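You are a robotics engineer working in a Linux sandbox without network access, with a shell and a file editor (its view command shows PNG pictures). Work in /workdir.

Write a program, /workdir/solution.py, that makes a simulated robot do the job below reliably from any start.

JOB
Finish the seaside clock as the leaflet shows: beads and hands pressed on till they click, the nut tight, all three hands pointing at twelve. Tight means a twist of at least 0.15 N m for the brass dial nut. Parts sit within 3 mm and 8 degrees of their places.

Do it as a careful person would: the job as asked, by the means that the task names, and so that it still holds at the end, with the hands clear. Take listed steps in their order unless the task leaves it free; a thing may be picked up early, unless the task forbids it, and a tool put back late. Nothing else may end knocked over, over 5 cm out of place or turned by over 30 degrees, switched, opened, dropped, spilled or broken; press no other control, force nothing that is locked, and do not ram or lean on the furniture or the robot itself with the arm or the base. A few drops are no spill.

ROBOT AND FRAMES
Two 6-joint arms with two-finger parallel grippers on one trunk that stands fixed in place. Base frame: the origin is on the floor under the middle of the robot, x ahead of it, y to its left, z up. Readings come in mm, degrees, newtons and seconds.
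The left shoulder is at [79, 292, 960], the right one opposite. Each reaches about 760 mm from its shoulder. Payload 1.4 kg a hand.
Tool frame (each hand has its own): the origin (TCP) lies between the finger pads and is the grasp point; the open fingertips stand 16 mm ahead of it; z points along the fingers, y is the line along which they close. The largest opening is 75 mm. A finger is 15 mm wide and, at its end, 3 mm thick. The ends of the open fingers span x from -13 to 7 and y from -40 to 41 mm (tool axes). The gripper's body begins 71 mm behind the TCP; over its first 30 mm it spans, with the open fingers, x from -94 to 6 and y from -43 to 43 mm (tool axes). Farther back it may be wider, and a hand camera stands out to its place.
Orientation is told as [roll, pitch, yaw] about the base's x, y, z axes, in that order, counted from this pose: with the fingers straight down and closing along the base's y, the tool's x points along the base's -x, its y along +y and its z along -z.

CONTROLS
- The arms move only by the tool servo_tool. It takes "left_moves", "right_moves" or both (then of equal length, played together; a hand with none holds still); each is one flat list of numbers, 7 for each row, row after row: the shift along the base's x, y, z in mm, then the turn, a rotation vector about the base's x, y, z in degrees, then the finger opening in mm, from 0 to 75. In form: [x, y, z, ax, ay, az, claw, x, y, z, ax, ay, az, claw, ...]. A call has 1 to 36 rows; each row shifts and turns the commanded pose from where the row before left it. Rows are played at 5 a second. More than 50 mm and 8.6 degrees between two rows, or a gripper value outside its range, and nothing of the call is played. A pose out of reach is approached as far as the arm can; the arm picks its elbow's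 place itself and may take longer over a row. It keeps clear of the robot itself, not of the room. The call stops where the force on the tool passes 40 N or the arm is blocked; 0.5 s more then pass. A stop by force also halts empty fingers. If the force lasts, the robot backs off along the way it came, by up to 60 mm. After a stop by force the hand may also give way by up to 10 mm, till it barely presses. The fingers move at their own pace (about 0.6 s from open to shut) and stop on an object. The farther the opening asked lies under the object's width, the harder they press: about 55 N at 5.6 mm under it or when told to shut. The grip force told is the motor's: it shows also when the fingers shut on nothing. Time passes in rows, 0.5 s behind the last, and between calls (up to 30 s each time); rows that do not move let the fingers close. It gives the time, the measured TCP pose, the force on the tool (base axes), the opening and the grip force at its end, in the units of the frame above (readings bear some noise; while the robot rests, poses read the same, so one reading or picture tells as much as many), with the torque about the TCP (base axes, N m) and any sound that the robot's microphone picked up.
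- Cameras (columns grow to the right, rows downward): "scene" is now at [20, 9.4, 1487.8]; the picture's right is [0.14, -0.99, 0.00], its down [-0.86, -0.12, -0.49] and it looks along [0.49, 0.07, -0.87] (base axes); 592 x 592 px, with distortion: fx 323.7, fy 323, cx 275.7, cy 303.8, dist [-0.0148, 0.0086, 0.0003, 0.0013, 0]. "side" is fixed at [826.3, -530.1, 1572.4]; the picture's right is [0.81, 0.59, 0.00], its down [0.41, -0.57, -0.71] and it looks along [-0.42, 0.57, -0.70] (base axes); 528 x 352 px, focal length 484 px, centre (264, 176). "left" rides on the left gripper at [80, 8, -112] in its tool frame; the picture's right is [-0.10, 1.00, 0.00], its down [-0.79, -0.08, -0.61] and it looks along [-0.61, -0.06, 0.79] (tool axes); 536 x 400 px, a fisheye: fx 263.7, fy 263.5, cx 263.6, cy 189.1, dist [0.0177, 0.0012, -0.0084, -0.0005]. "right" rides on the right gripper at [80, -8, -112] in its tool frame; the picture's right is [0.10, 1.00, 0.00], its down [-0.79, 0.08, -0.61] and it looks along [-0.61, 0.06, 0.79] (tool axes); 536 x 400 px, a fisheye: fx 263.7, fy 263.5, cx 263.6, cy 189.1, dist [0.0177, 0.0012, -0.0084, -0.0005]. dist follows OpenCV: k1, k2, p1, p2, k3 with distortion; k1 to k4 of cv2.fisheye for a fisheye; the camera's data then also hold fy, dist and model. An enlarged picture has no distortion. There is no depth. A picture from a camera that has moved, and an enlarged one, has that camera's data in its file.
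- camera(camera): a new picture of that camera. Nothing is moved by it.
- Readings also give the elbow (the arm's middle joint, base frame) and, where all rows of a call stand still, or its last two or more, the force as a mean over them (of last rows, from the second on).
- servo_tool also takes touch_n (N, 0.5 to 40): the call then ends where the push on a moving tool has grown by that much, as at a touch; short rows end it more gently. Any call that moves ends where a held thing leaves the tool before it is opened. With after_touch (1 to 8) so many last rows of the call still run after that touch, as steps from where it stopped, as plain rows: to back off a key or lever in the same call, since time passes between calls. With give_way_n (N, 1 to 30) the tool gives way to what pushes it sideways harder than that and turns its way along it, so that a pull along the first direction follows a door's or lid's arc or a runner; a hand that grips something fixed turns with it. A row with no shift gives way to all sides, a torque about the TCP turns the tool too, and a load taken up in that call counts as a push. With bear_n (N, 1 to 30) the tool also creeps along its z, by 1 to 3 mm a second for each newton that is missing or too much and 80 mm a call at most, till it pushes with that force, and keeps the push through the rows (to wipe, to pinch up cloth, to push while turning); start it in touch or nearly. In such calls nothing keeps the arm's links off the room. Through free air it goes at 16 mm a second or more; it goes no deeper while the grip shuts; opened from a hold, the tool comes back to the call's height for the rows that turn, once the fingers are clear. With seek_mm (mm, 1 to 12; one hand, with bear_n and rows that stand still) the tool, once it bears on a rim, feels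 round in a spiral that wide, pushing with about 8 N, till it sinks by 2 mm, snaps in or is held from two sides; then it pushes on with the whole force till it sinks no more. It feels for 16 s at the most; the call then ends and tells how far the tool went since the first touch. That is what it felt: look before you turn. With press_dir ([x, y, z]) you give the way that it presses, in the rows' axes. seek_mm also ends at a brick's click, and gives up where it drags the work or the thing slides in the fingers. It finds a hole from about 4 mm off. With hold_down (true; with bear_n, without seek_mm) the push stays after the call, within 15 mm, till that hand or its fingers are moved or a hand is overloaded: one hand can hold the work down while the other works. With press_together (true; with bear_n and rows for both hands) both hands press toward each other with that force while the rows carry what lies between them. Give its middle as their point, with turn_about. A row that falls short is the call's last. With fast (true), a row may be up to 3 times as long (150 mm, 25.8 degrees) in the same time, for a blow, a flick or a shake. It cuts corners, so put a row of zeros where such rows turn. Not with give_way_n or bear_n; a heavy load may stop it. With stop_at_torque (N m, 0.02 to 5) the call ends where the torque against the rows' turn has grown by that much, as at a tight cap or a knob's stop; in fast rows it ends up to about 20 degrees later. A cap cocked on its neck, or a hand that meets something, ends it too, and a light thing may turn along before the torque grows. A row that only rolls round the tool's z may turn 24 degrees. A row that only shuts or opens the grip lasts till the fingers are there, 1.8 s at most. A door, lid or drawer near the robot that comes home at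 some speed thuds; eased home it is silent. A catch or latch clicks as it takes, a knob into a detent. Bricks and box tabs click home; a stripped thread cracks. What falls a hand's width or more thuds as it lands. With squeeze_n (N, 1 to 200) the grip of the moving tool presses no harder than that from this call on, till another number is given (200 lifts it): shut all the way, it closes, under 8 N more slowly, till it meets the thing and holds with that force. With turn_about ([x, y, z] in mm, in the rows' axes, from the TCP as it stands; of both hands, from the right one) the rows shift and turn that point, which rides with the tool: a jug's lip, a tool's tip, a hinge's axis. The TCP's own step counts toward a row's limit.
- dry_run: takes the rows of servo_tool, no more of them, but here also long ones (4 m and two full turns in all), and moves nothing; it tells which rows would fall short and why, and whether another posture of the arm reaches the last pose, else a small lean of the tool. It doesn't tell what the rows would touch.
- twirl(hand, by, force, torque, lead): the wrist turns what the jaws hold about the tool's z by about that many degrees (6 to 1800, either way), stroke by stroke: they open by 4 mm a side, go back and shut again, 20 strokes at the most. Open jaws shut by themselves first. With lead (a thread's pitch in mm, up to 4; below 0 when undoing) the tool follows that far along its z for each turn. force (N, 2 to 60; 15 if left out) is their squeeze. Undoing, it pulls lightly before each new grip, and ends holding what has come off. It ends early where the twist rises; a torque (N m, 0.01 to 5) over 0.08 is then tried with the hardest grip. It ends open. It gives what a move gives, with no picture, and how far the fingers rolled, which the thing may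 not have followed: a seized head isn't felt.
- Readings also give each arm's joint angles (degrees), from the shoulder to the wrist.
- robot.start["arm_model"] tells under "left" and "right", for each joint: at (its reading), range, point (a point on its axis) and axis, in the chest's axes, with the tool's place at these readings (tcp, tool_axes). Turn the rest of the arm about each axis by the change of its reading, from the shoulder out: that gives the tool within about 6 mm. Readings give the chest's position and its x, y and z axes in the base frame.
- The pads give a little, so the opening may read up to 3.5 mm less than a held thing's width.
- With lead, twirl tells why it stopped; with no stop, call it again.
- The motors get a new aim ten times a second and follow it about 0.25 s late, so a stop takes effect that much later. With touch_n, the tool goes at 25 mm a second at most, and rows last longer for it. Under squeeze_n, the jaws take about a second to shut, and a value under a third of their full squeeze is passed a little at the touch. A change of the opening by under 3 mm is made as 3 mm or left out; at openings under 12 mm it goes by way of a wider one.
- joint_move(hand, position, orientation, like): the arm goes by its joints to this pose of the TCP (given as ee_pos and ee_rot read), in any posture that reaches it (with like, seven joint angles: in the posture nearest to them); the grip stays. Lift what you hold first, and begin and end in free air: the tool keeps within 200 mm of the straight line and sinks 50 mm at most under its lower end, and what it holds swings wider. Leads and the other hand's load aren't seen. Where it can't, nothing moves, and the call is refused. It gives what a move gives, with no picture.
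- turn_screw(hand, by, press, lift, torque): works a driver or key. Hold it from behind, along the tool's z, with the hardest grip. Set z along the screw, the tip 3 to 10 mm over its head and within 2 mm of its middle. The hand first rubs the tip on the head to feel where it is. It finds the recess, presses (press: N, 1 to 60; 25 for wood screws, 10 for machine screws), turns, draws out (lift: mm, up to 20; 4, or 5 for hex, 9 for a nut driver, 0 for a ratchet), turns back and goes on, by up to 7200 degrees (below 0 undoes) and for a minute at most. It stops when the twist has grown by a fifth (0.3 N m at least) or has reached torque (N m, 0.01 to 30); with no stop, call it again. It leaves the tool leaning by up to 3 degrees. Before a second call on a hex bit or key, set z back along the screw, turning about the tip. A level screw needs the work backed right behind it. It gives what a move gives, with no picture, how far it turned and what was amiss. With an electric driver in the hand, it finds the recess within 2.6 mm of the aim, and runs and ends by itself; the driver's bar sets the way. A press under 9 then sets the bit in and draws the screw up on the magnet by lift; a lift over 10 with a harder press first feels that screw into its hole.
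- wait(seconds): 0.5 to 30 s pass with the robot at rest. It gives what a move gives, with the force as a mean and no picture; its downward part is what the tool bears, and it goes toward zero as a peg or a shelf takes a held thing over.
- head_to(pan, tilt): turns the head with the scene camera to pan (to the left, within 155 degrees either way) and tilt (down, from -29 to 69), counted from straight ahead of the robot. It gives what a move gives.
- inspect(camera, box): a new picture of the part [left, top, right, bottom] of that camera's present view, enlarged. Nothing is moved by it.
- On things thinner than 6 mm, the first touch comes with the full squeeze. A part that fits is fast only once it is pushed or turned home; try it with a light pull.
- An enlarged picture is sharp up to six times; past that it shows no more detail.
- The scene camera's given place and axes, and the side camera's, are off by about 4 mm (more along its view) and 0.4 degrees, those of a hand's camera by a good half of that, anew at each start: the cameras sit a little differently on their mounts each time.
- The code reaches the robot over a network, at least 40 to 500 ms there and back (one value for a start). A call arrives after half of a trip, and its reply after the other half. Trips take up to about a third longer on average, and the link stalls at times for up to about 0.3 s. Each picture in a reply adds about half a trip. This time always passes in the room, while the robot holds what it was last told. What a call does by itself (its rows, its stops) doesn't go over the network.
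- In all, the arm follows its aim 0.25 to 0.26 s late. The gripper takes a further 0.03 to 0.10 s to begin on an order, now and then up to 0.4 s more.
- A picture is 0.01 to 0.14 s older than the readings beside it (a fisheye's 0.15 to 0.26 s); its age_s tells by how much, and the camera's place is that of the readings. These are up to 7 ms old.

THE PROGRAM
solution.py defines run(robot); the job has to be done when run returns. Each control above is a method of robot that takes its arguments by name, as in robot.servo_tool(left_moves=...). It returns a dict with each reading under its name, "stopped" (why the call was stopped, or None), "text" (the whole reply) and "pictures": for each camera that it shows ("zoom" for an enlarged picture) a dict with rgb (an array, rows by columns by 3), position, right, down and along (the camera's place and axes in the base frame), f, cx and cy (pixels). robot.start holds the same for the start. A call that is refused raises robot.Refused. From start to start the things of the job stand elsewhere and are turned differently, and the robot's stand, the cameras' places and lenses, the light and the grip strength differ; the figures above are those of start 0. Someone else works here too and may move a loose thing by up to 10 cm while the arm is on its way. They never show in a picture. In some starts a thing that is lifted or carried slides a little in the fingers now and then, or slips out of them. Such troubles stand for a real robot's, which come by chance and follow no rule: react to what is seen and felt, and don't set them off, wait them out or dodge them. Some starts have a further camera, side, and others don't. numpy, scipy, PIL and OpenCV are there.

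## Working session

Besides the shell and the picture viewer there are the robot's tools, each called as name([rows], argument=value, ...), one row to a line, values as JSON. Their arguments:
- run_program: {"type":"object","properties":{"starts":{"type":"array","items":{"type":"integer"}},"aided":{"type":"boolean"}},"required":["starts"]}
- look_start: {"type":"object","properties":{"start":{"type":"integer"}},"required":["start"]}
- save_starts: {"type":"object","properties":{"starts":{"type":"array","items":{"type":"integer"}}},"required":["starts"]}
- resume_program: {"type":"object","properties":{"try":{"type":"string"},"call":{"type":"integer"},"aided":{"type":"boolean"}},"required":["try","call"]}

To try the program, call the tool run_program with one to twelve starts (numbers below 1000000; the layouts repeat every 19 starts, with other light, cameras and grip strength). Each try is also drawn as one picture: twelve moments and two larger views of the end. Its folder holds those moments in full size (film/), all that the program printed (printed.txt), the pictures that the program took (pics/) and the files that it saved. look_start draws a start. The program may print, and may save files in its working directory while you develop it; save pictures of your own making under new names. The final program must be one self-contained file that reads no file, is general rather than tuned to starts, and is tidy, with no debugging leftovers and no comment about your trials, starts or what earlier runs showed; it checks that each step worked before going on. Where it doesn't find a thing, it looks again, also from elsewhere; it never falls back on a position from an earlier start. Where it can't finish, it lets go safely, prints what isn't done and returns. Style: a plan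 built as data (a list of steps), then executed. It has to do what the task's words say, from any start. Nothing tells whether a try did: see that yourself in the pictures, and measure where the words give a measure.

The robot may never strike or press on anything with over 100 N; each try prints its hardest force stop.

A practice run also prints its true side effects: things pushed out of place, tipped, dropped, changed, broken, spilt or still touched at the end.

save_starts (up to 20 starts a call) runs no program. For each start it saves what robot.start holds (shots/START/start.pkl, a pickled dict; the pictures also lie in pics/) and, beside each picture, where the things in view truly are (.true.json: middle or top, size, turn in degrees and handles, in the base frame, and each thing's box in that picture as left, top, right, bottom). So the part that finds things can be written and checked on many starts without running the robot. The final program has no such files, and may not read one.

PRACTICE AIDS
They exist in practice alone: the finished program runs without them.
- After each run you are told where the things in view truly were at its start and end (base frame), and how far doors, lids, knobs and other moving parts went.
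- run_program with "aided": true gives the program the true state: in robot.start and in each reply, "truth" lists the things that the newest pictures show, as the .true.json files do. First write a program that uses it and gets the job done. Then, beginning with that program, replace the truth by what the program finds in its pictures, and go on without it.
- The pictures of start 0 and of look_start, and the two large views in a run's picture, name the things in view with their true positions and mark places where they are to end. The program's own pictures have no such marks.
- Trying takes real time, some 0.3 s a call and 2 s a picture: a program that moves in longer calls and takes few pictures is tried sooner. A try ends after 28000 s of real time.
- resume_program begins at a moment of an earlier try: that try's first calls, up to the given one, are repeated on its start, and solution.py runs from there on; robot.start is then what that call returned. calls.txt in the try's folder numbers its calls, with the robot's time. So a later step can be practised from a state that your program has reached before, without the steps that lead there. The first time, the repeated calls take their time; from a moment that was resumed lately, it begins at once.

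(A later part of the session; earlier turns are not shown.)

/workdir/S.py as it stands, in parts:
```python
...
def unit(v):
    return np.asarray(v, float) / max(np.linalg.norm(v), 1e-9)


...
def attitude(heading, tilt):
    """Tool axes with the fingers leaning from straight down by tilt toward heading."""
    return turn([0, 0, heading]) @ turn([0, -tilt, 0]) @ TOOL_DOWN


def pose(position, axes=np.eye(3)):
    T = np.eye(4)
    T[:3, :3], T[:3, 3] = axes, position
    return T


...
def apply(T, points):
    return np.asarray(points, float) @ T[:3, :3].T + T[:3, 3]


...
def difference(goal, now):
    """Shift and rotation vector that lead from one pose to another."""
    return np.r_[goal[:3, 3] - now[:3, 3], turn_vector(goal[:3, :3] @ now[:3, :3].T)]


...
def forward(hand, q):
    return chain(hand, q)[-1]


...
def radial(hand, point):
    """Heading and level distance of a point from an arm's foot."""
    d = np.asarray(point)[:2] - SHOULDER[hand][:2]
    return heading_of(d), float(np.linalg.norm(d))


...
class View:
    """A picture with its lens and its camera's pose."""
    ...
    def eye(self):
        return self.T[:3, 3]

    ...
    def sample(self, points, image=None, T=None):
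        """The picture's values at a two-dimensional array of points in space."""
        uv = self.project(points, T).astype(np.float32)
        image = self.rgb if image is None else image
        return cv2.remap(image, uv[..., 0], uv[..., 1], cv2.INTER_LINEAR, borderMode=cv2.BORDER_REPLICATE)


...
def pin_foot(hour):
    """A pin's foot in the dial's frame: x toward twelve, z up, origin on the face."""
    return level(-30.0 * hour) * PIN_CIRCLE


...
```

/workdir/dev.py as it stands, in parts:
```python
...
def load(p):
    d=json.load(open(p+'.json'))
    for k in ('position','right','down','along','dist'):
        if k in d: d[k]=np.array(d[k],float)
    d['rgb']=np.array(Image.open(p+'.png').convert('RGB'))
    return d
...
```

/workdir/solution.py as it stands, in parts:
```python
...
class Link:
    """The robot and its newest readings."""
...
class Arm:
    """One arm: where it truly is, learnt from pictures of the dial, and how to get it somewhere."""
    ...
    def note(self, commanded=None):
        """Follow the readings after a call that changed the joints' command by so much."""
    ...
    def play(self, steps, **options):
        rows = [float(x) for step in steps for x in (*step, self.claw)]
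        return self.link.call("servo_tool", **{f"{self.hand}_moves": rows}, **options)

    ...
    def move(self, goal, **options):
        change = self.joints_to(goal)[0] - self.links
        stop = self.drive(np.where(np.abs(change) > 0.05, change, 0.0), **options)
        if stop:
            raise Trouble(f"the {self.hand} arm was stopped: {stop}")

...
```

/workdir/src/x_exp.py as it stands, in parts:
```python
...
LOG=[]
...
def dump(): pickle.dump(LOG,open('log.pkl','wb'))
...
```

```bash
cd /workdir; cat runs/005_start0/printed.txt | cut -c1-330 | head -62
```

```text
left True [ 0.2  9.  -5.   3.3  1.7  0.2]
left True [-0.1  1.  -4.7 -0.  -0.2 -0.2]
left True [ 0.  -1.1  2.2 -0.   0.   0.2]
right True [-2.6  0.2 -4.1 -0.8 -2.5  0.8]
right True [-0.5 -1.5  1.1  0.4 -0.6 -0.3]
right True [-0.5  1.9  0.4 -0.  -0.  -0.4]
0 True model miss [ 0.1 -0.  -0.9  0.1  0.1  0. ] goal miss [-0.8  0.9  2.3  0.1  0.3  0.5]
  settle False 8.6 model miss [-0.   0.1 -0.1  0.  -0.1  0. ] goal miss [-0.4 -0.4  1.1] [0.13 0.7  0.3  0.19 0.13 0.18]
4 True model miss [ 0.5 -0.3 -0.3  0.4  0.  -0.2] goal miss [ 0.4  0.  -0.4 -0.2  0.2  0.1]
  settle True 0.0 model miss [ 0. -0.  0. -0.  0. -0.] goal miss [ 0.4 -0.  -0.4] [0.13 0.77 0.34 0.18 0.16 0.19]
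6 True model miss [ 0.5  0.4  0.5  0.  -0.1  0. ] goal miss [ 1.5 -2.7  1.6 -0.3 -0.2  0. ]
  settle False 8.9 model miss [ 0.2  0.2 -0.5 -0.1 -0.   0. ] goal miss [-0.  -0.1  0.6] [0.12 0.54 0.34 0.21 0.14 0.17]
9 True model miss [ 0.4 -0.5  0.1 -0.3 -0.1  0.2] goal miss [ 0.7  0.8 -0.5  0.2 -0.2 -1. ]
  settle False 8.8 model miss [ 0.  -0.  -0.7 -0.   0.  -0.1] goal miss [0.7 0.1 1.6] [0.11 0.52 0.3  0.21 0.13 0.19]
None True model miss [-0.4  0.4  0.8  0.1  0.1 -0. ] goal miss [-1.1  0.9 -1.  -0.   0.2  0.2]
  settle False 9.0 model miss [ 0.3 -0.  -0.  -0.  -0.1 -0. ] goal miss [-1.2  0.7 -1.5] [0.12 0.57 0.38 0.19 0.14 0.16]
bear 10 389.3000901823785
4 171.3 [437.7, 183.0, 790.6] [-3.1, -13.0, -15.8] F [-0.9, -0.5, 5.7] g 0.0 42.7  [('left_mean force', [-0.45, 0.02, 3.74]), ('right_mean force', [2.13, -0.26, 0.09])]
    true tip [ 4.  -0.5  1.4] [-0.1 -0.7  0.1] read tip [ 4.2 -1.   0.7] dq [-0.   1.   0.1 -1.8  0.   0. ]
8 174.2 [437.6, 183.4, 789.9] [-3.1, -13.0, -15.8] F [-0.9, 0.8, 10.2] g 0.0 41.9  [('left_mean force', [-1.06, 0.13, 8.61]), ('right_mean force', [1.87, -0.11, 0.34])]
    true tip [ 4.  -0.5  1.5] [-0.1 -0.7  0.1] read tip [ 4.  -0.9  0.1] dq [ 0.   1.1  0.2 -1.9 -0.  -0. ]
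15 177.0 [437.7, 183.4, 789.1] [-3.1, -13.0, -15.8] F [-3.2, 0.5, 14.5] g 0.0 42.1  [('left_mean force', [-1.57, 0.5, 13.9]), ('right_mean force', [2.04, -0.18, 0.38])]
    true tip [ 4.  -0.5  1.4] [-0.1 -0.8  0. ] read tip [ 4.1 -0.9 -0.7] dq [ 0.1  1.2  0.2 -2.1 -0.  -0. ]
25 179.8 [437.8, 183.5, 787.4] [-3.1, -13.0, -15.8] F [-5.2, 1.9, 24.2] g 0.0 42.6  [('left_mean force', [-4.55, 1.36, 21.55]), ('right_mean force', [2.01, -0.13, 0.22])]
    true tip [ 4.  -0.5  1.3] [-0.1 -0.8  0. ] read tip [ 4.2 -0.9 -2.4] dq [ 0.1  1.4  0.3 -2.4 -0.  -0.1]
up 182.6 [428.8, 185.6, 795.5] [-3.1, -11.1, -15.8] F [0.6, -0.5, -1.6] g 0.0 42.1  
bear 32 389.3000901823785
4 189.6 [427.6, 184.3, 794.9] [-2.4, -34.8, -16.0] F [-2.0, 0.7, 7.2] g 0.0 42.0  [('left_mean force', [-1.72, 0.64, 5.97]), ('right_mean force', [2.21, -0.06, 0.22])]
    true tip [0.1 0.1 2.5] [-0.  -0.1 -0. ] read tip [0.2 0.1 1.9] dq [-0.1  0.7  0.4 -1.2 -0.  -0. ]
8 192.5 [427.7, 184.4, 794.4] [-2.4, -34.8, -16.0] F [-4.3, 2.0, 11.5] g 0.0 42.2  [('left_mean force', [-3.92, 1.3, 10.72]), ('right_mean force', [2.23, -0.01, 0.03])]
    true tip [0.1 0.1 2.4] [-0.  -0.1 -0. ] read tip [0.2 0.  1.4] dq [-0.   0.8  0.4 -1.3 -0.  -0. ]
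15 195.4 [427.6, 184.1, 793.9] [-2.4, -34.8, -16.0] F [-6.7, 2.9, 16.7] g 0.0 42.4  [('left_mean force', [-6.48, 1.93, 16.24]), ('right_mean force', [2.25, -0.38, 0.11])]
    true tip [0.1 0.  2.4] [-0.  -0.2 -0. ] read tip [ 0.2 -0.2  0.9] dq [-0.1  0.9  0.4 -1.4 -0.  -0. ]
25 198.3 [428.0, 184.6, 792.7] [-2.3, -35.0, -15.9] F [-12.4, 2.5, 25.6] g 0.0 42.0  [('left_mean force', [-10.92, 3.39, 25.61]), ('right_mean force', [2.14, 0.08, 0.27])]
    true tip [0.1 0.  2.4] [-0.1 -0.4  0. ] read tip [ 0.6  0.1 -0.3] dq [-0.1  1.1  0.6 -2.   0.1  0.1]
up 201.2 [421.3, 185.6, 818.3] [-2.3, -33.5, -16.1] F [-0.4, 1.1, -2.1] g 0.0 42.4  
rows 32 389.3000901823785
4 212.0 [428.0, 186.1, 794.9] [-3.2, -33.7, -15.7] F [-4.8, 0.1, 6.7] g 0.0 42.1  [('left_mean force', [-4.19, 0.29, 6.6]), ('right_mean force', [2.1, 0.19, 0.24])]
    true tip [-0.7  0.4  2.4] [ 0.1  0.3 -0. ] read tip [-0.5  0.7  2. ] dq [ 0.1  0.6  0.1 -0.4 -0.1 -0.1]
8 214.9 [428.0, 185.8, 794.1] [-3.2, -33.7, -15.7] F [-7.4, 1.8, 14.3] g 0.0 42.3  [('left_mean force', [-7.89, 2.5, 14.54]), ('right_mean force', [2.49, -0.36, 0.2])]
    true tip [-0.7  0.4  2.4] [ 0.1  0.3 -0. ] read tip [-0.4  0.6  1.2] dq [ 0.   0.8  0.1 -0.6 -0.1 -0. ]
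15 217.7 [428.1, 186.0, 793.1] [-3.2, -33.7, -15.7] F [-10.3, 2.9, 22.3] g 0.0 42.2  [('left_mean force', [-11.02, 2.46, 22.74]), ('right_mean force', [1.96, -0.03, 0.09])]
    true tip [-0.7  0.4  2.4] [0.1 0.2 0. ] read tip [-0.4  0.6  0.2] dq [ 0.1  1.   0.2 -0.9 -0.1 -0. ]
25 220.5 [428.4, 185.7, 792.3] [-3.3, -33.7, -15.7] F [-14.4, 3.9, 30.0] g 0.0 42.2  [('left_mean force', [-14.22, 4.17, 30.75]), ('right_mean force', [2.17, -0.28, 0.18])]
    true tip [-0.7  0.4  2.3] [-0.   0.2  0. ] read tip [-0.1  0.2 -0.6] dq [ 0.1  1.2  0.1 -1.  -0.2 -0.1]
up 223.4 [426.2, 186.1, 816.5] [-3.1, -33.0, -15.8] F [3.9, 0.1, -3.3] g 0.0 42.0  
time_s: 223.4
left_ee_pos: [426.2, 186.1, 816.5]
left_ee_rot: [-3.1, -33.0, -15.8]
left_force: [3.9, 0.1, -3.3]
left_wrist_torque: [-0.03, 0.03, -0.03]
left_grip_width: 0.0
left_grasp_force: 42.0
left_joint angles: [15.9, 18.2, 0.0, 127.7, 1.2, 86.9, 0.1]
left_elbow: [157.9, 271.9, 1211.0]
right_ee_pos: [298.8, -339.9, 937.9]
right_ee_rot: [2.3, -9.5, -12.4]
right_force: [2.8, -0.5, 1.0]
right_wrist_torque: [0.0, 0.01, -0.05]
right_grip_width: 29.8
right_grasp_force: 0.1
right_joint angles: [-11.1, -5.1, 0.0, 118.2, 57.3, 87.9, 1.2]
```

```bash
cd /workdir; cat >> dev.py <<'E'
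def logv(path):
    import S
    L=pickle.load(open(path,'rb'))
    for e in L:
        if 'view' in e:
            v=S.View.__new__(S.View); v.__dict__.update(e['view']); e['v']=v
    return L
def grid(ims,out,cols=4,size=400):
    ims=[cv2.resize(np.ascontiguousarray(i),(size,int(size*i.shape[0]/i.shape[1])),interpolation=cv2.INTER_AREA) for i in ims]
    h=max(i.shape[0] for i in ims); rows=(len(ims)+cols-1)//cols
    W=np.zeros((rows*h,cols*size,3),np.uint8)
    for k,i in enumerate(ims): W[(k//cols)*h:(k//cols)*h+i.shape[0],(k%cols)*size:(k%cols+1)*size]=i
    Image.fromarray(W).save(out)
E
cat src/[a-e]_*.py > S.py; python3 - <<'E'
from dev import *
L=logv('runs/005_start0/log.pkl'); print([e['tag'] for e in L])
sel=[e for e in L if e['tag'] not in ('dial','sight')]
sel=[sel[k] for k in (0,1,4,5,7,8,9,11,12,13,14,15,16,18,19,20)]
grid([e['v'].rgb for e in sel],'pics/a.png',4,440)
E
cat src/[a-e]_*.py src/x_exp.py > solution.py; cat >> solution.py <<'E'
def run(robot):
  try:
    link=Link(robot); a=Arm(link,'left')
    rng=np.random.default_rng(0)
    for P,t in (([430,150,830],15),([600,100,830],32)):
        y,r=radial('left',P); a.move(pose(P,attitude(y,t))); c=a.q.copy()
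        seq=[np.eye(6)[j]*s for j in range(5) for s in [.25]*6+[-.25]*10+[.25]*4] if t==15 else []
        seq+=[rng.normal(0,1,6)*a.STICTION*(rng.random(6)<.6) for k in range(70)]
        c0=c.copy()
        for k,d in enumerate(seq):
            if k>=len(seq)-70: d=d-(d!=0)*.15*(c-c0)
            a.play([difference(forward('left',c+d),forward('left',c))]); c=c+d; a.note(); q1=a.q.copy()
            r=link.readings
            q2=None
            if k%5==0: a.play([np.zeros(6)]); a.note(); q2=a.q.copy()
            LOG.append(dict(t=t,c=c.copy(),q=q1,q2=q2,j=r['left_joint angles'],F=np.r_[r['left_force'],r['left_wrist_torque']]))
  finally: dump()
E
```

```text
['dial', 'tips75', 'tips30', 'tips75', 'tips30', 'red', 'pink', 'pink', 'white', 'white', 'yellow', 'yellow', 'nut', 'collar', 'hour', 'minute', 'second', 'sight', 'pin', 'sight', 'pin', 'sight', 'pin', 'sight', 'pin', 'sight', 'pin']
```

View /workdir/pics/a.png

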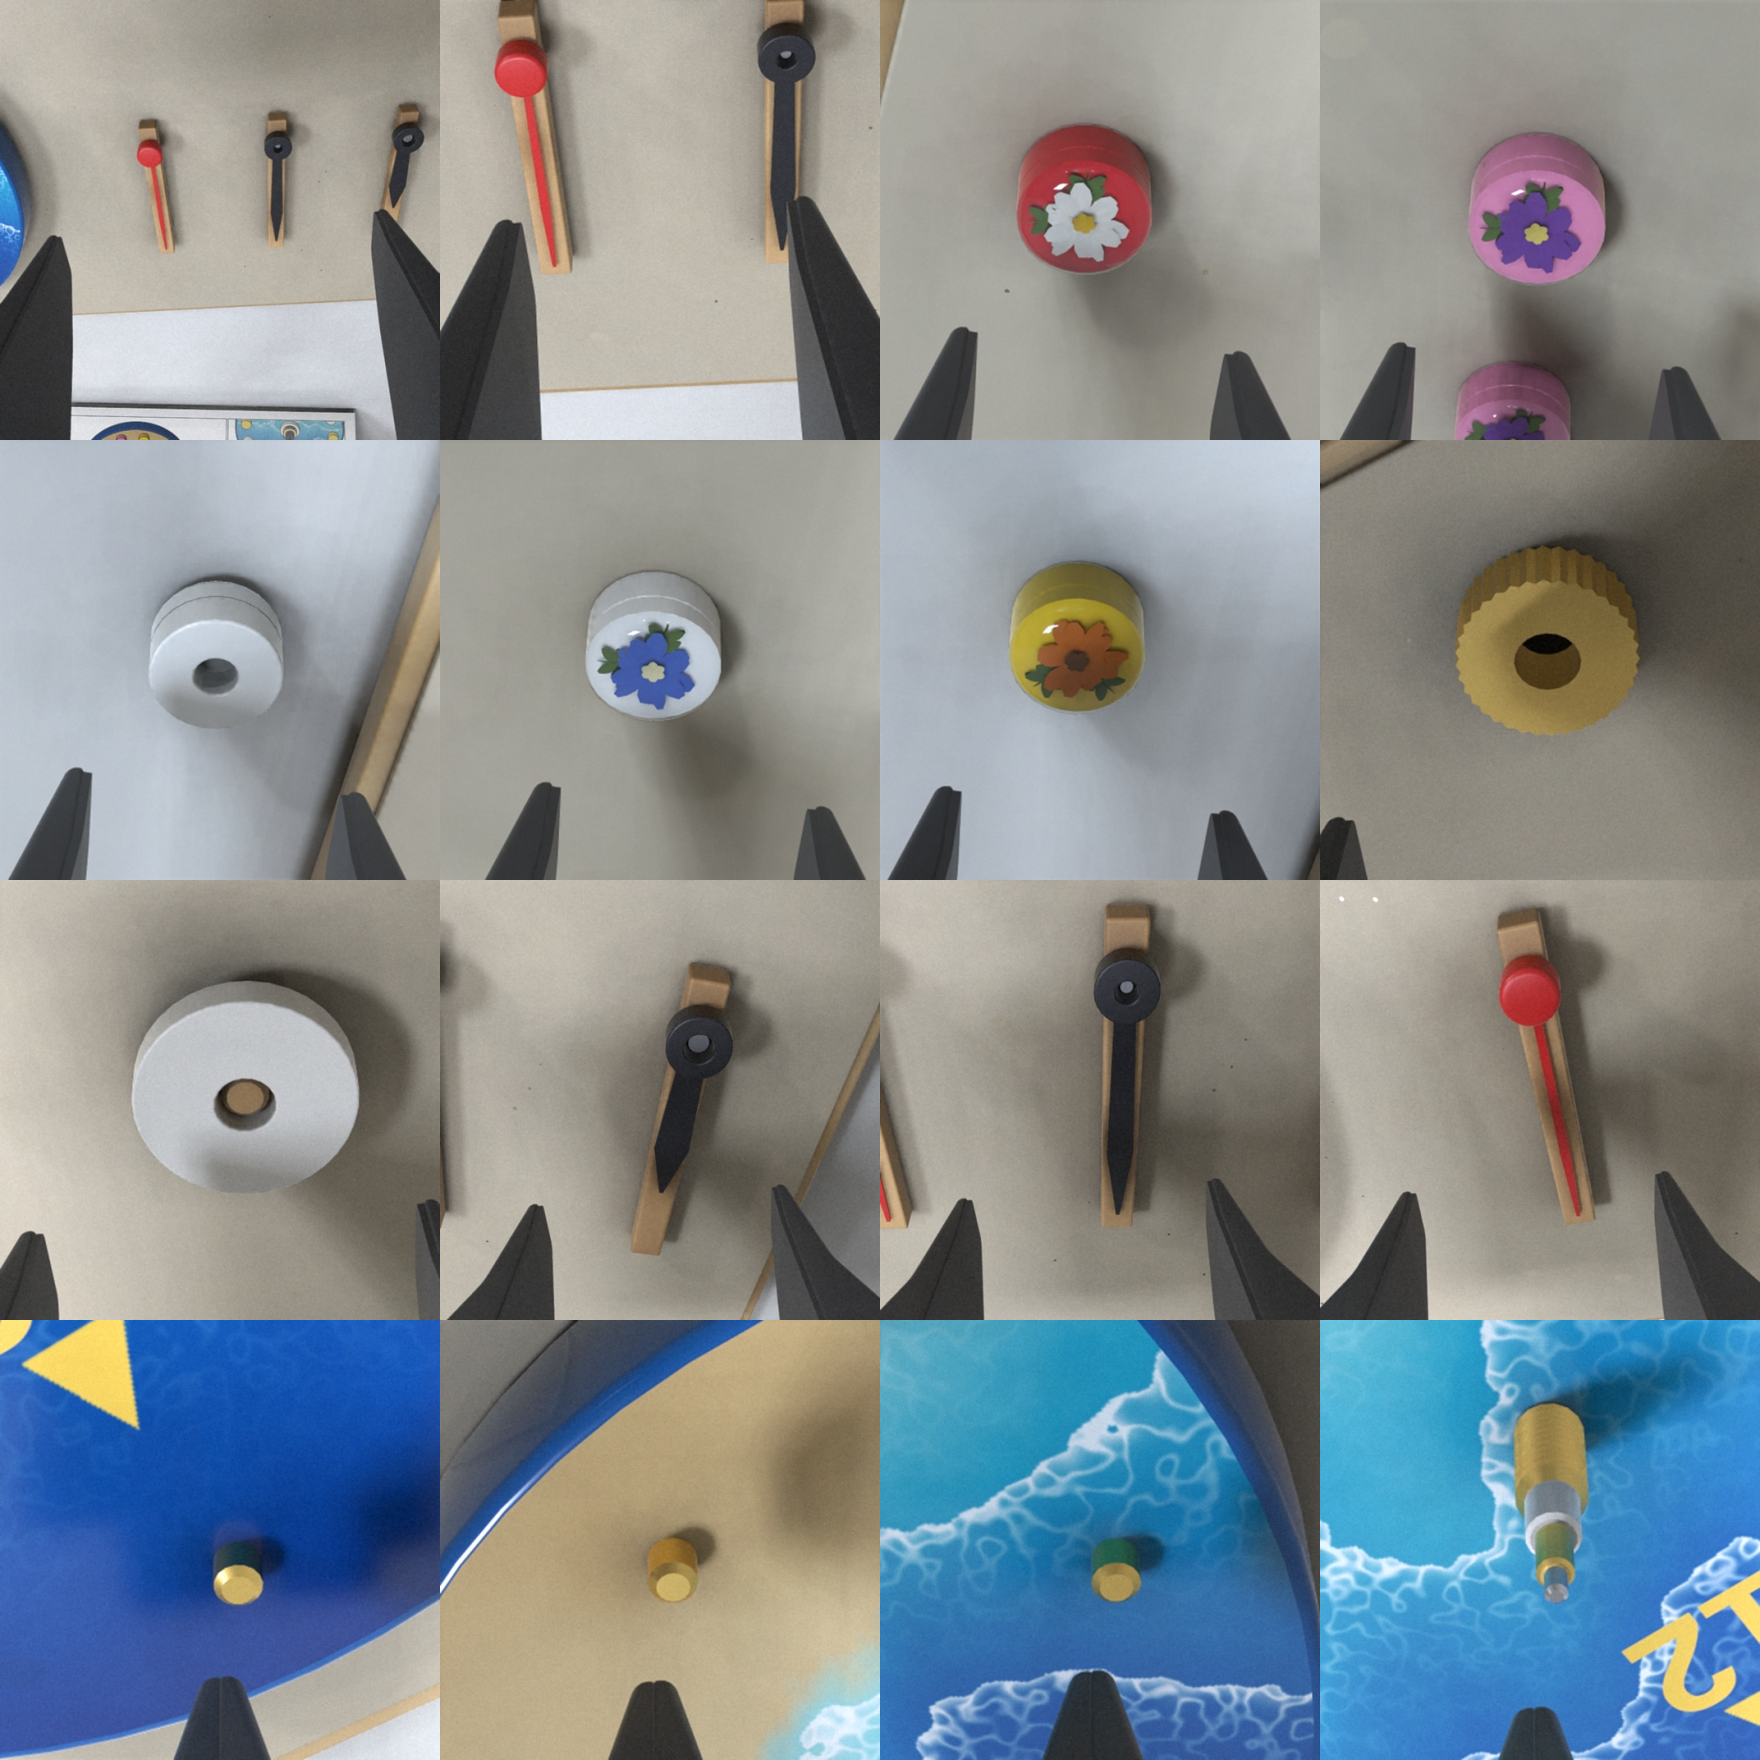

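run_program(starts=[0], aided=true)

```text
start 0: the program ran to its end; ended at 292 s after 290 calls; force stops 0; side effects: none; picture: runs/006_start0/film.png
truly, at the start (base frame, mm): white dial collar middle [273.0, 404.0, 761.0], turned -82.0 degrees; red flower bead middle [407.0, -160.0, 757.0], turned -82.0 degrees; pink flower bead middle [355.0, -27.0, 757.0], turned -65.0 degrees; white flower bead middle [456.0, -44.0, 757.0], turned -82.0 degrees; yellow flower bead middle [302.0, -253.0, 746.0], turned 39.0 degrees; white flower bead middle [392.0, -53.0, 757.0], turned -82.0 degrees; pink flower bead middle [505.0, -87.0, 757.0], turned -175.0 degrees; yellow flower bead middle [522.0, -8.0, 757.0], turned 152.0 degrees; pink flower bead middle [385.0, -119.0, 757.0], turned 171.0 degrees; white flower bead middle [319.0, -129.0, 757.0], turned -80.0 degrees; yellow flower bead middle [286.0, -76.0, 757.0], turned 147.0 degrees; white flower bead middle [451.0, -212.0, 746.0], turned 70.0 degrees; pink flower bead middle [385.0, 0.0, 757.0], turned -82.0 degrees; brass dial nut middle [257.0, 253.0, 755.0], turned 163.0 degrees; hour hand middle [382.0, 444.0, 762.0], turned -82.0 degrees; minute hand middle [402.0, 381.0, 762.0], turned -82.0 degrees
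truly, at the end (base frame, mm): white dial collar middle [273.0, 404.0, 761.0], turned -82.0 degrees; red flower bead middle [407.0, -160.0, 757.0], turned -82.0 degrees; pink flower bead middle [355.0, -27.0, 757.0], turned -65.0 degrees; white flower bead middle [456.0, -44.0, 757.0], turned -82.0 degrees; yellow flower bead middle [302.0, -253.0, 746.0], turned 39.0 degrees; white flower bead middle [392.0, -53.0, 757.0], turned -82.0 degrees; pink flower bead middle [505.0, -87.0, 757.0], turned -175.0 degrees; yellow flower bead middle [522.0, -8.0, 757.0], turned 152.0 degrees; pink flower bead middle [385.0, -119.0, 757.0], turned 171.0 degrees; white flower bead middle [319.0, -129.0, 757.0], turned -80.0 degrees; yellow flower bead middle [286.0, -76.0, 757.0], turned 147.0 degrees; white flower bead middle [451.0, -212.0, 746.0], turned 70.0 degrees; pink flower bead middle [385.0, 0.0, 757.0], turned -82.0 degrees; brass dial nut middle [257.0, 253.0, 755.0], turned 163.0 degrees; hour hand middle [382.0, 444.0, 762.0], turned -82.0 degrees; minute hand middle [402.0, 381.0, 762.0], turned -82.0 degrees
```

```bash
cd /workdir; python3 - <<'E'
from dev import *
import matplotlib; matplotlib.use('Agg'); import matplotlib.pyplot as plt
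L=pickle.load(open('runs/006_start0/log.pkl','rb'))
c=np.array([e['c'] for e in L]);q=np.array([e['q'] for e in L])
f,ax=plt.subplots(6,1,figsize=(16,13))
for j in range(6):
    b=np.where(np.arange(len(c))<170,c[0,j],c[170,j])
    ax[j].plot(c[:,j]-b,'.-',lw=.5);ax[j].plot(q[:,j]-b,'.-',lw=.5); ax[j].grid()
plt.tight_layout();plt.savefig('pics/a.png',dpi=95)
d=np.array([e['q2']-e['q'] for e in L if e['q2'] is not None]);print(d.std(0).round(3),np.abs(d).max(0).round(2))
E
```

```text
Traceback (most recent call last):
  File "<stdin>", line 2, in <module>
ModuleNotFoundError: No module named 'matplotlib'
```

View /workdir/pics/a.png

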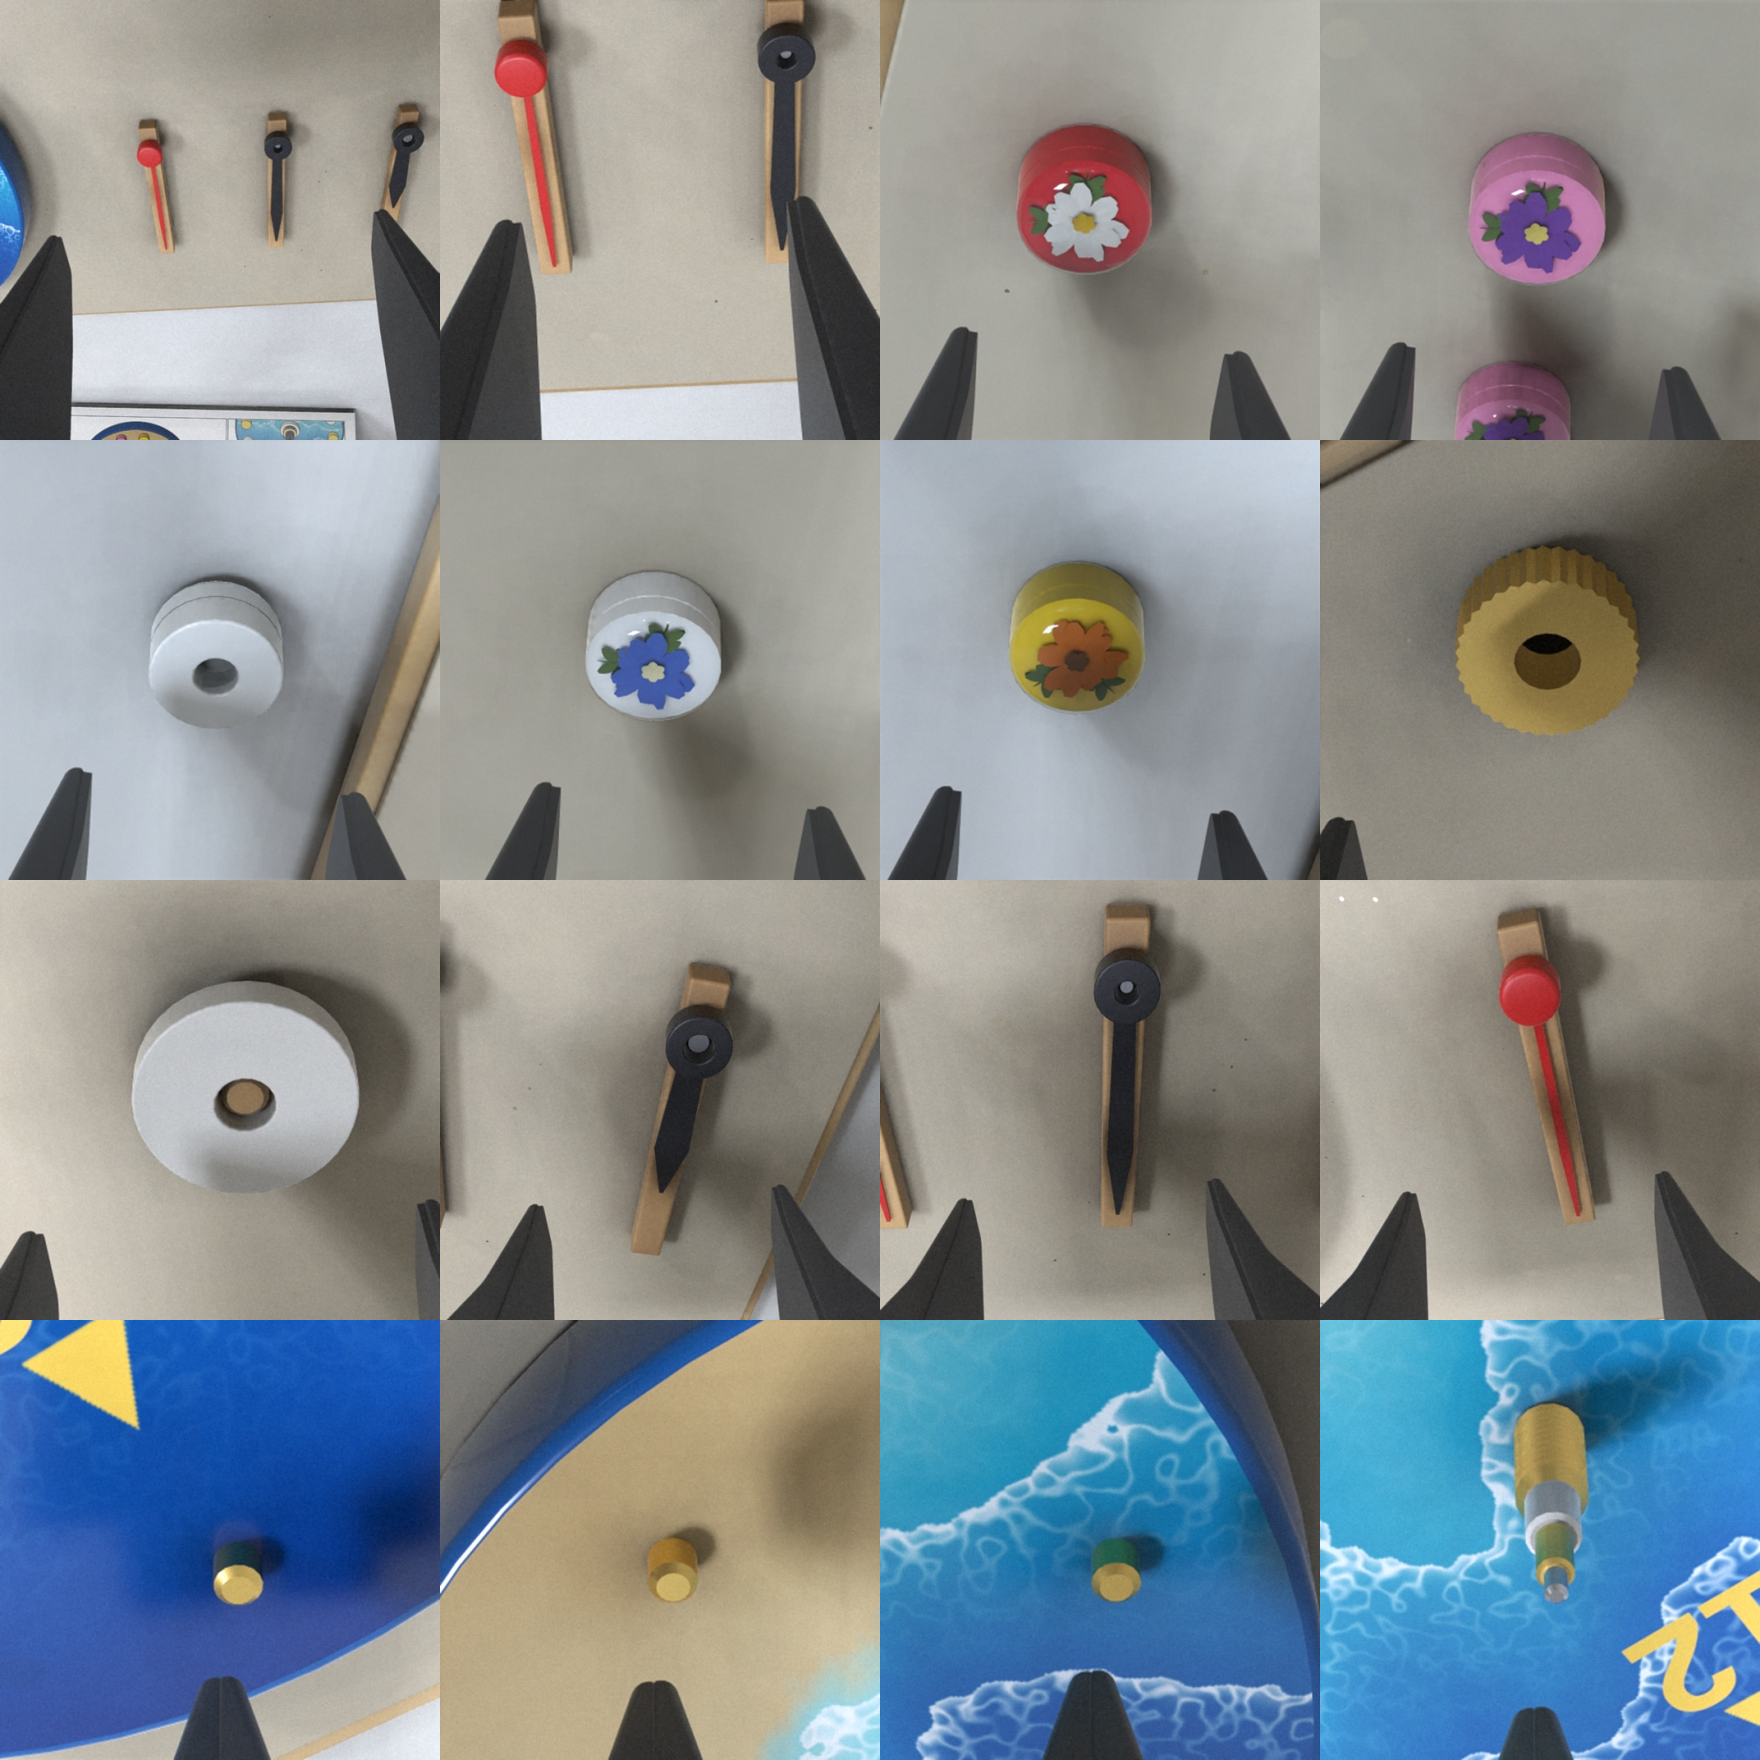

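```bash
cd /workdir; rm pics/a.png; python3 - <<'E'
from dev import *
L=pickle.load(open('runs/006_start0/log.pkl','rb'))
c=np.array([e['c'] for e in L]);q=np.array([e['q'] for e in L])
W=np.full((1000,1400,3),255,np.uint8)
for j in range(5):
    b=np.where(np.arange(len(c))<170,c[0,j],c[170,j])
    for g in (-1,0,1): cv2.line(W,(0,j*200+100-g*45),(1400,j*200+100-g*45),(210,210,210))
    for y,col in ((c[:,j]-b,(0,0,255)),(q[:,j]-b,(255,0,0))):
        p=np.c_[np.arange(175)*8,j*200+100-y[:175]*45].astype(np.int32); cv2.polylines(W,[p],False,col,1,cv2.LINE_AA)
        for x in p: cv2.circle(W,tuple(int(t) for t in x),2,col,-1)
Image.fromarray(W).save('pics/a.png')
d=np.array([e['q2']-e['q'] for e in L if e['q2'] is not None]);print(d.std(0).round(3),np.abs(d).max(0).round(2))
E
```

```text
[0.035 0.039 0.073 0.077 0.061 0.043] [0.12 0.11 0.25 0.24 0.19 0.14]
```

View /workdir/pics/a.png

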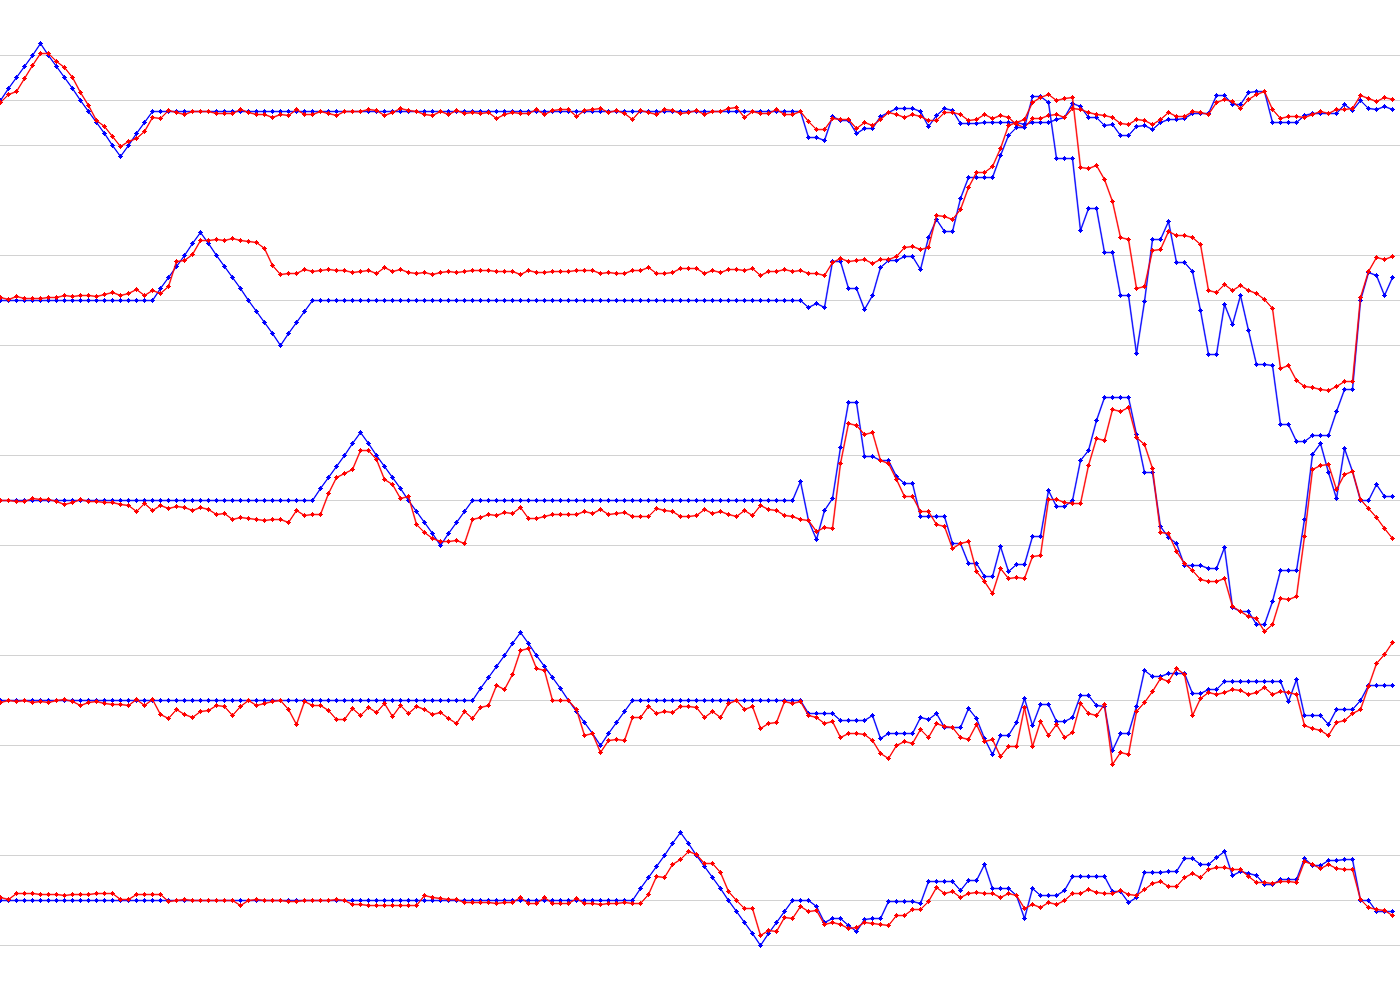

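```bash
cd /workdir; python3 - <<'E'
from dev import *
import S
np.set_printoptions(suppress=True,linewidth=200)
L=pickle.load(open('runs/006_start0/log.pkl','rb'))
G=np.array([2,0,16.])
for k in list(range(10,16))+list(range(82,100)):
    e=L[k]; T=S.forward('left',e['q']); d=S.difference(T,S.forward('left',e['c']))
    print(k,e['j'],e['q'].round(2),'tcp-cmd',d.round(2), '' if e['q2'] is None else S.difference(S.forward('left',e['q2']),T).round(2))
E
```

```text
10 [21.2, 30.7, 0.0, 101.2, 34.1, 90.5, -0.3] [-21.27  30.74 101.22  34.03   0.52  -0.32] tcp-cmd [ 0.78  1.51 -0.7   0.18 -0.07 -0.1 ] [ 0.   0.1 -0.   0.   0.   0. ]
11 [21.5, 30.7, 0.0, 101.2, 34.1, 90.5, -0.3] [-21.54  30.73 101.16  34.1    0.51  -0.35] tcp-cmd [ 0.8   1.3  -0.4   0.18 -0.07 -0.15] 
12 [21.9, 30.7, 0.0, 101.2, 34.1, 90.5, -0.2] [-21.89  30.71 101.16  34.12   0.55  -0.2 ] tcp-cmd [ 0.53  0.69 -0.3   0.18 -0.07 -0.1 ] 
13 [22.0, 30.8, 0.0, 101.1, 34.1, 90.5, -0.3] [-22.01  30.77 101.16  34.07   0.53  -0.28] tcp-cmd [ 0.97  1.48 -0.6   0.18 -0.07 -0.05] 
14 [22.2, 30.8, 0.0, 101.1, 34.1, 90.5, -0.3] [-22.24  30.8  101.15  34.05   0.54  -0.25] tcp-cmd [ 1.11  1.57 -0.8   0.18 -0.07 -0.  ] 
15 [22.5, 30.8, 0.0, 101.0, 34.1, 90.5, -0.3] [-22.46  30.74 101.1   34.06   0.42  -0.33] tcp-cmd [ 1.47  1.35 -0.2   0.05 -0.13 -0.08] [-0.    0.   -0.1   0.04  0.09 -0.  ]
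82 [21.7, 31.3, 0.0, 100.9, 33.9, 90.9, -0.4] [-21.74  31.22 101.01  33.86   0.91  -0.35] tcp-cmd [ 0.7  -1.23 -2.93 -0.1   0.15 -0.44] 
83 [21.6, 31.3, 0.0, 100.9, 34.0, 90.9, -0.4] [-21.63  31.24 100.97  33.89   0.89  -0.46] tcp-cmd [ 0.84 -1.2  -2.84 -0.32  0.24 -0.5 ] 
84 [21.7, 31.3, 0.0, 100.9, 34.0, 91.2, -0.4] [-21.66  31.26 100.96  33.87   1.19  -0.43] tcp-cmd [ 0.87 -1.28 -2.96 -0.28  0.22 -0.48] 
85 [21.7, 31.3, 0.0, 100.9, 34.0, 91.3, -0.4] [-21.73  31.34 100.84  34.     1.29  -0.46] tcp-cmd [ 0.51 -2.15 -3.08 -0.38  0.37 -0.62] [ 0.3   0.7   0.1   0.18 -0.07  0.05]
86 [21.7, 31.3, 0.0, 100.9, 34.0, 91.5, -0.4] [-21.71  31.34 100.83  34.02   1.48  -0.48] tcp-cmd [ 1.07 -0.78 -2.96  0.03  0.2  -0.51] 
87 [21.7, 31.3, 0.0, 100.9, 34.0, 91.4, -0.4] [-21.67  31.33 100.87  33.99   1.4   -0.42] tcp-cmd [ 1.24 -0.1  -3.04  0.16  0.15 -0.38] 
88 [21.7, 31.2, 0.0, 100.9, 33.9, 91.2, -0.4] [-21.75  31.22 101.    33.77   1.22  -0.34] tcp-cmd [ 1.4  -0.63 -2.83  0.13 -0.05 -0.36] 
89 [21.7, 31.3, 0.0, 100.9, 33.9, 91.2, -0.4] [-21.69  31.3  100.9   33.9    1.2   -0.4 ] tcp-cmd [ 1.77  0.45 -2.92  0.4  -0.05 -0.3 ] 
90 [21.7, 31.3, 0.0, 100.9, 33.8, 91.0, -0.4] [-21.69  31.26 100.96  33.77   1.    -0.4 ] tcp-cmd [ 2.03  0.53 -2.91  0.41 -0.16 -0.29] [0. 0. 0. 0. 0. 0.]
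91 [21.6, 31.3, 0.0, 100.9, 34.1, 90.6, -0.4] [-21.63  31.32 100.88  34.09   0.59  -0.46] tcp-cmd [ 1.1   0.9  -3.1   0.38  0.17 -0.33] 
92 [21.6, 31.3, 0.0, 100.9, 34.1, 90.4, -0.4] [-21.6   31.31 100.85  34.14   0.38  -0.49] tcp-cmd [ 1.27  1.17 -2.9   0.43  0.15 -0.32] 
93 [21.8, 31.3, 0.0, 100.9, 34.0, 90.2, -0.4] [-21.8   31.29 100.96  33.94   0.21  -0.38] tcp-cmd [ 0.94 -0.05 -3.2   0.43  0.04 -0.4 ] 
94 [21.7, 31.3, 0.0, 100.9, 34.0, 90.2, -0.4] [-21.68  31.33 100.85  34.02   0.2   -0.41] tcp-cmd [ 1.8   1.32 -3.    0.66 -0.05 -0.24] 
95 [21.7, 31.3, 0.0, 101.0, 33.6, 89.6, -0.4] [-21.73  31.19 101.08  33.53  -0.39  -0.36] tcp-cmd [ 2.17 -0.3  -2.9   0.2  -0.29 -0.33] [ 0.1   0.3  -0.1   0.04  0.09 -0.  ]
96 [21.7, 31.3, 0.0, 101.0, 33.6, 89.7, -0.4] [-21.73  31.27 101.    33.64  -0.29  -0.36] tcp-cmd [ 1.9  -0.68 -3.1   0.1  -0.15 -0.36] 
97 [21.7, 31.3, 0.0, 101.0, 33.6, 89.7, -0.4] [-21.65  31.27 100.96  33.67  -0.31  -0.44] tcp-cmd [ 1.94 -0.85 -3.   -0.13 -0.06 -0.42] 
98 [21.7, 31.3, 0.0, 100.9, 34.1, 90.0, -0.4] [-21.74  31.32 100.85  34.12   0.02  -0.35] tcp-cmd [ 0.47 -0.83 -3.    0.07  0.3  -0.41] 
99 [21.7, 31.3, 0.0, 100.8, 34.1, 89.9, -0.5] [-21.76  31.27 100.84  34.09  -0.01  -0.43] tcp-cmd [ 0.5  -1.7  -2.6  -0.2   0.29 -0.57] 
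```

```bash
cd /workdir; python3 - <<'E'
from dev import *
import S
L=logv('runs/005_start0/log.pkl'); DT=L[0]['T']
out=[]
pins=[e for e in L if e['tag']=='pin']
for e,hour in zip(pins,(0,4,6,9,None)):
    if hour in (4,9): continue
    v=e['v']; F=S.apply(DT,S.pin_foot(hour) if hour is not None else np.zeros(3))
    d=S.unit(np.r_[(F-v.eye)[:2],0]); s=np.cross(d,[0,0,1.])
    zs=np.arange(38,-6,-.05) ; xs=np.arange(-8,8,.05)
    g=F+zs[:,None,None]*S.UP+xs[None,:,None]*s
    im=v.sample(g).copy()
    for z in range(-4,38,2): cv2.line(im,(0,int((38-z)*20)),(25,int((38-z)*20)),(255,0,0)); cv2.putText(im,str(z),(26,int((38-z)*20)+4),0,.4,(255,0,0))
    for x in range(-6,7): cv2.line(im,(160+x*20,760),(160+x*20,770),(255,0,0))
    r=S.unit(F+20*S.UP*(hour is None)-v.eye); print(hour,'tan elev',-r[2]/np.hypot(*r[:2]))
    out.append(im)
Image.fromarray(np.hstack(out)).save('pics/a.png')
E
```

```text
0 tan elev 1.42075577039501
6 tan elev 1.4367688401841001
None tan elev 1.4893384960791887
```

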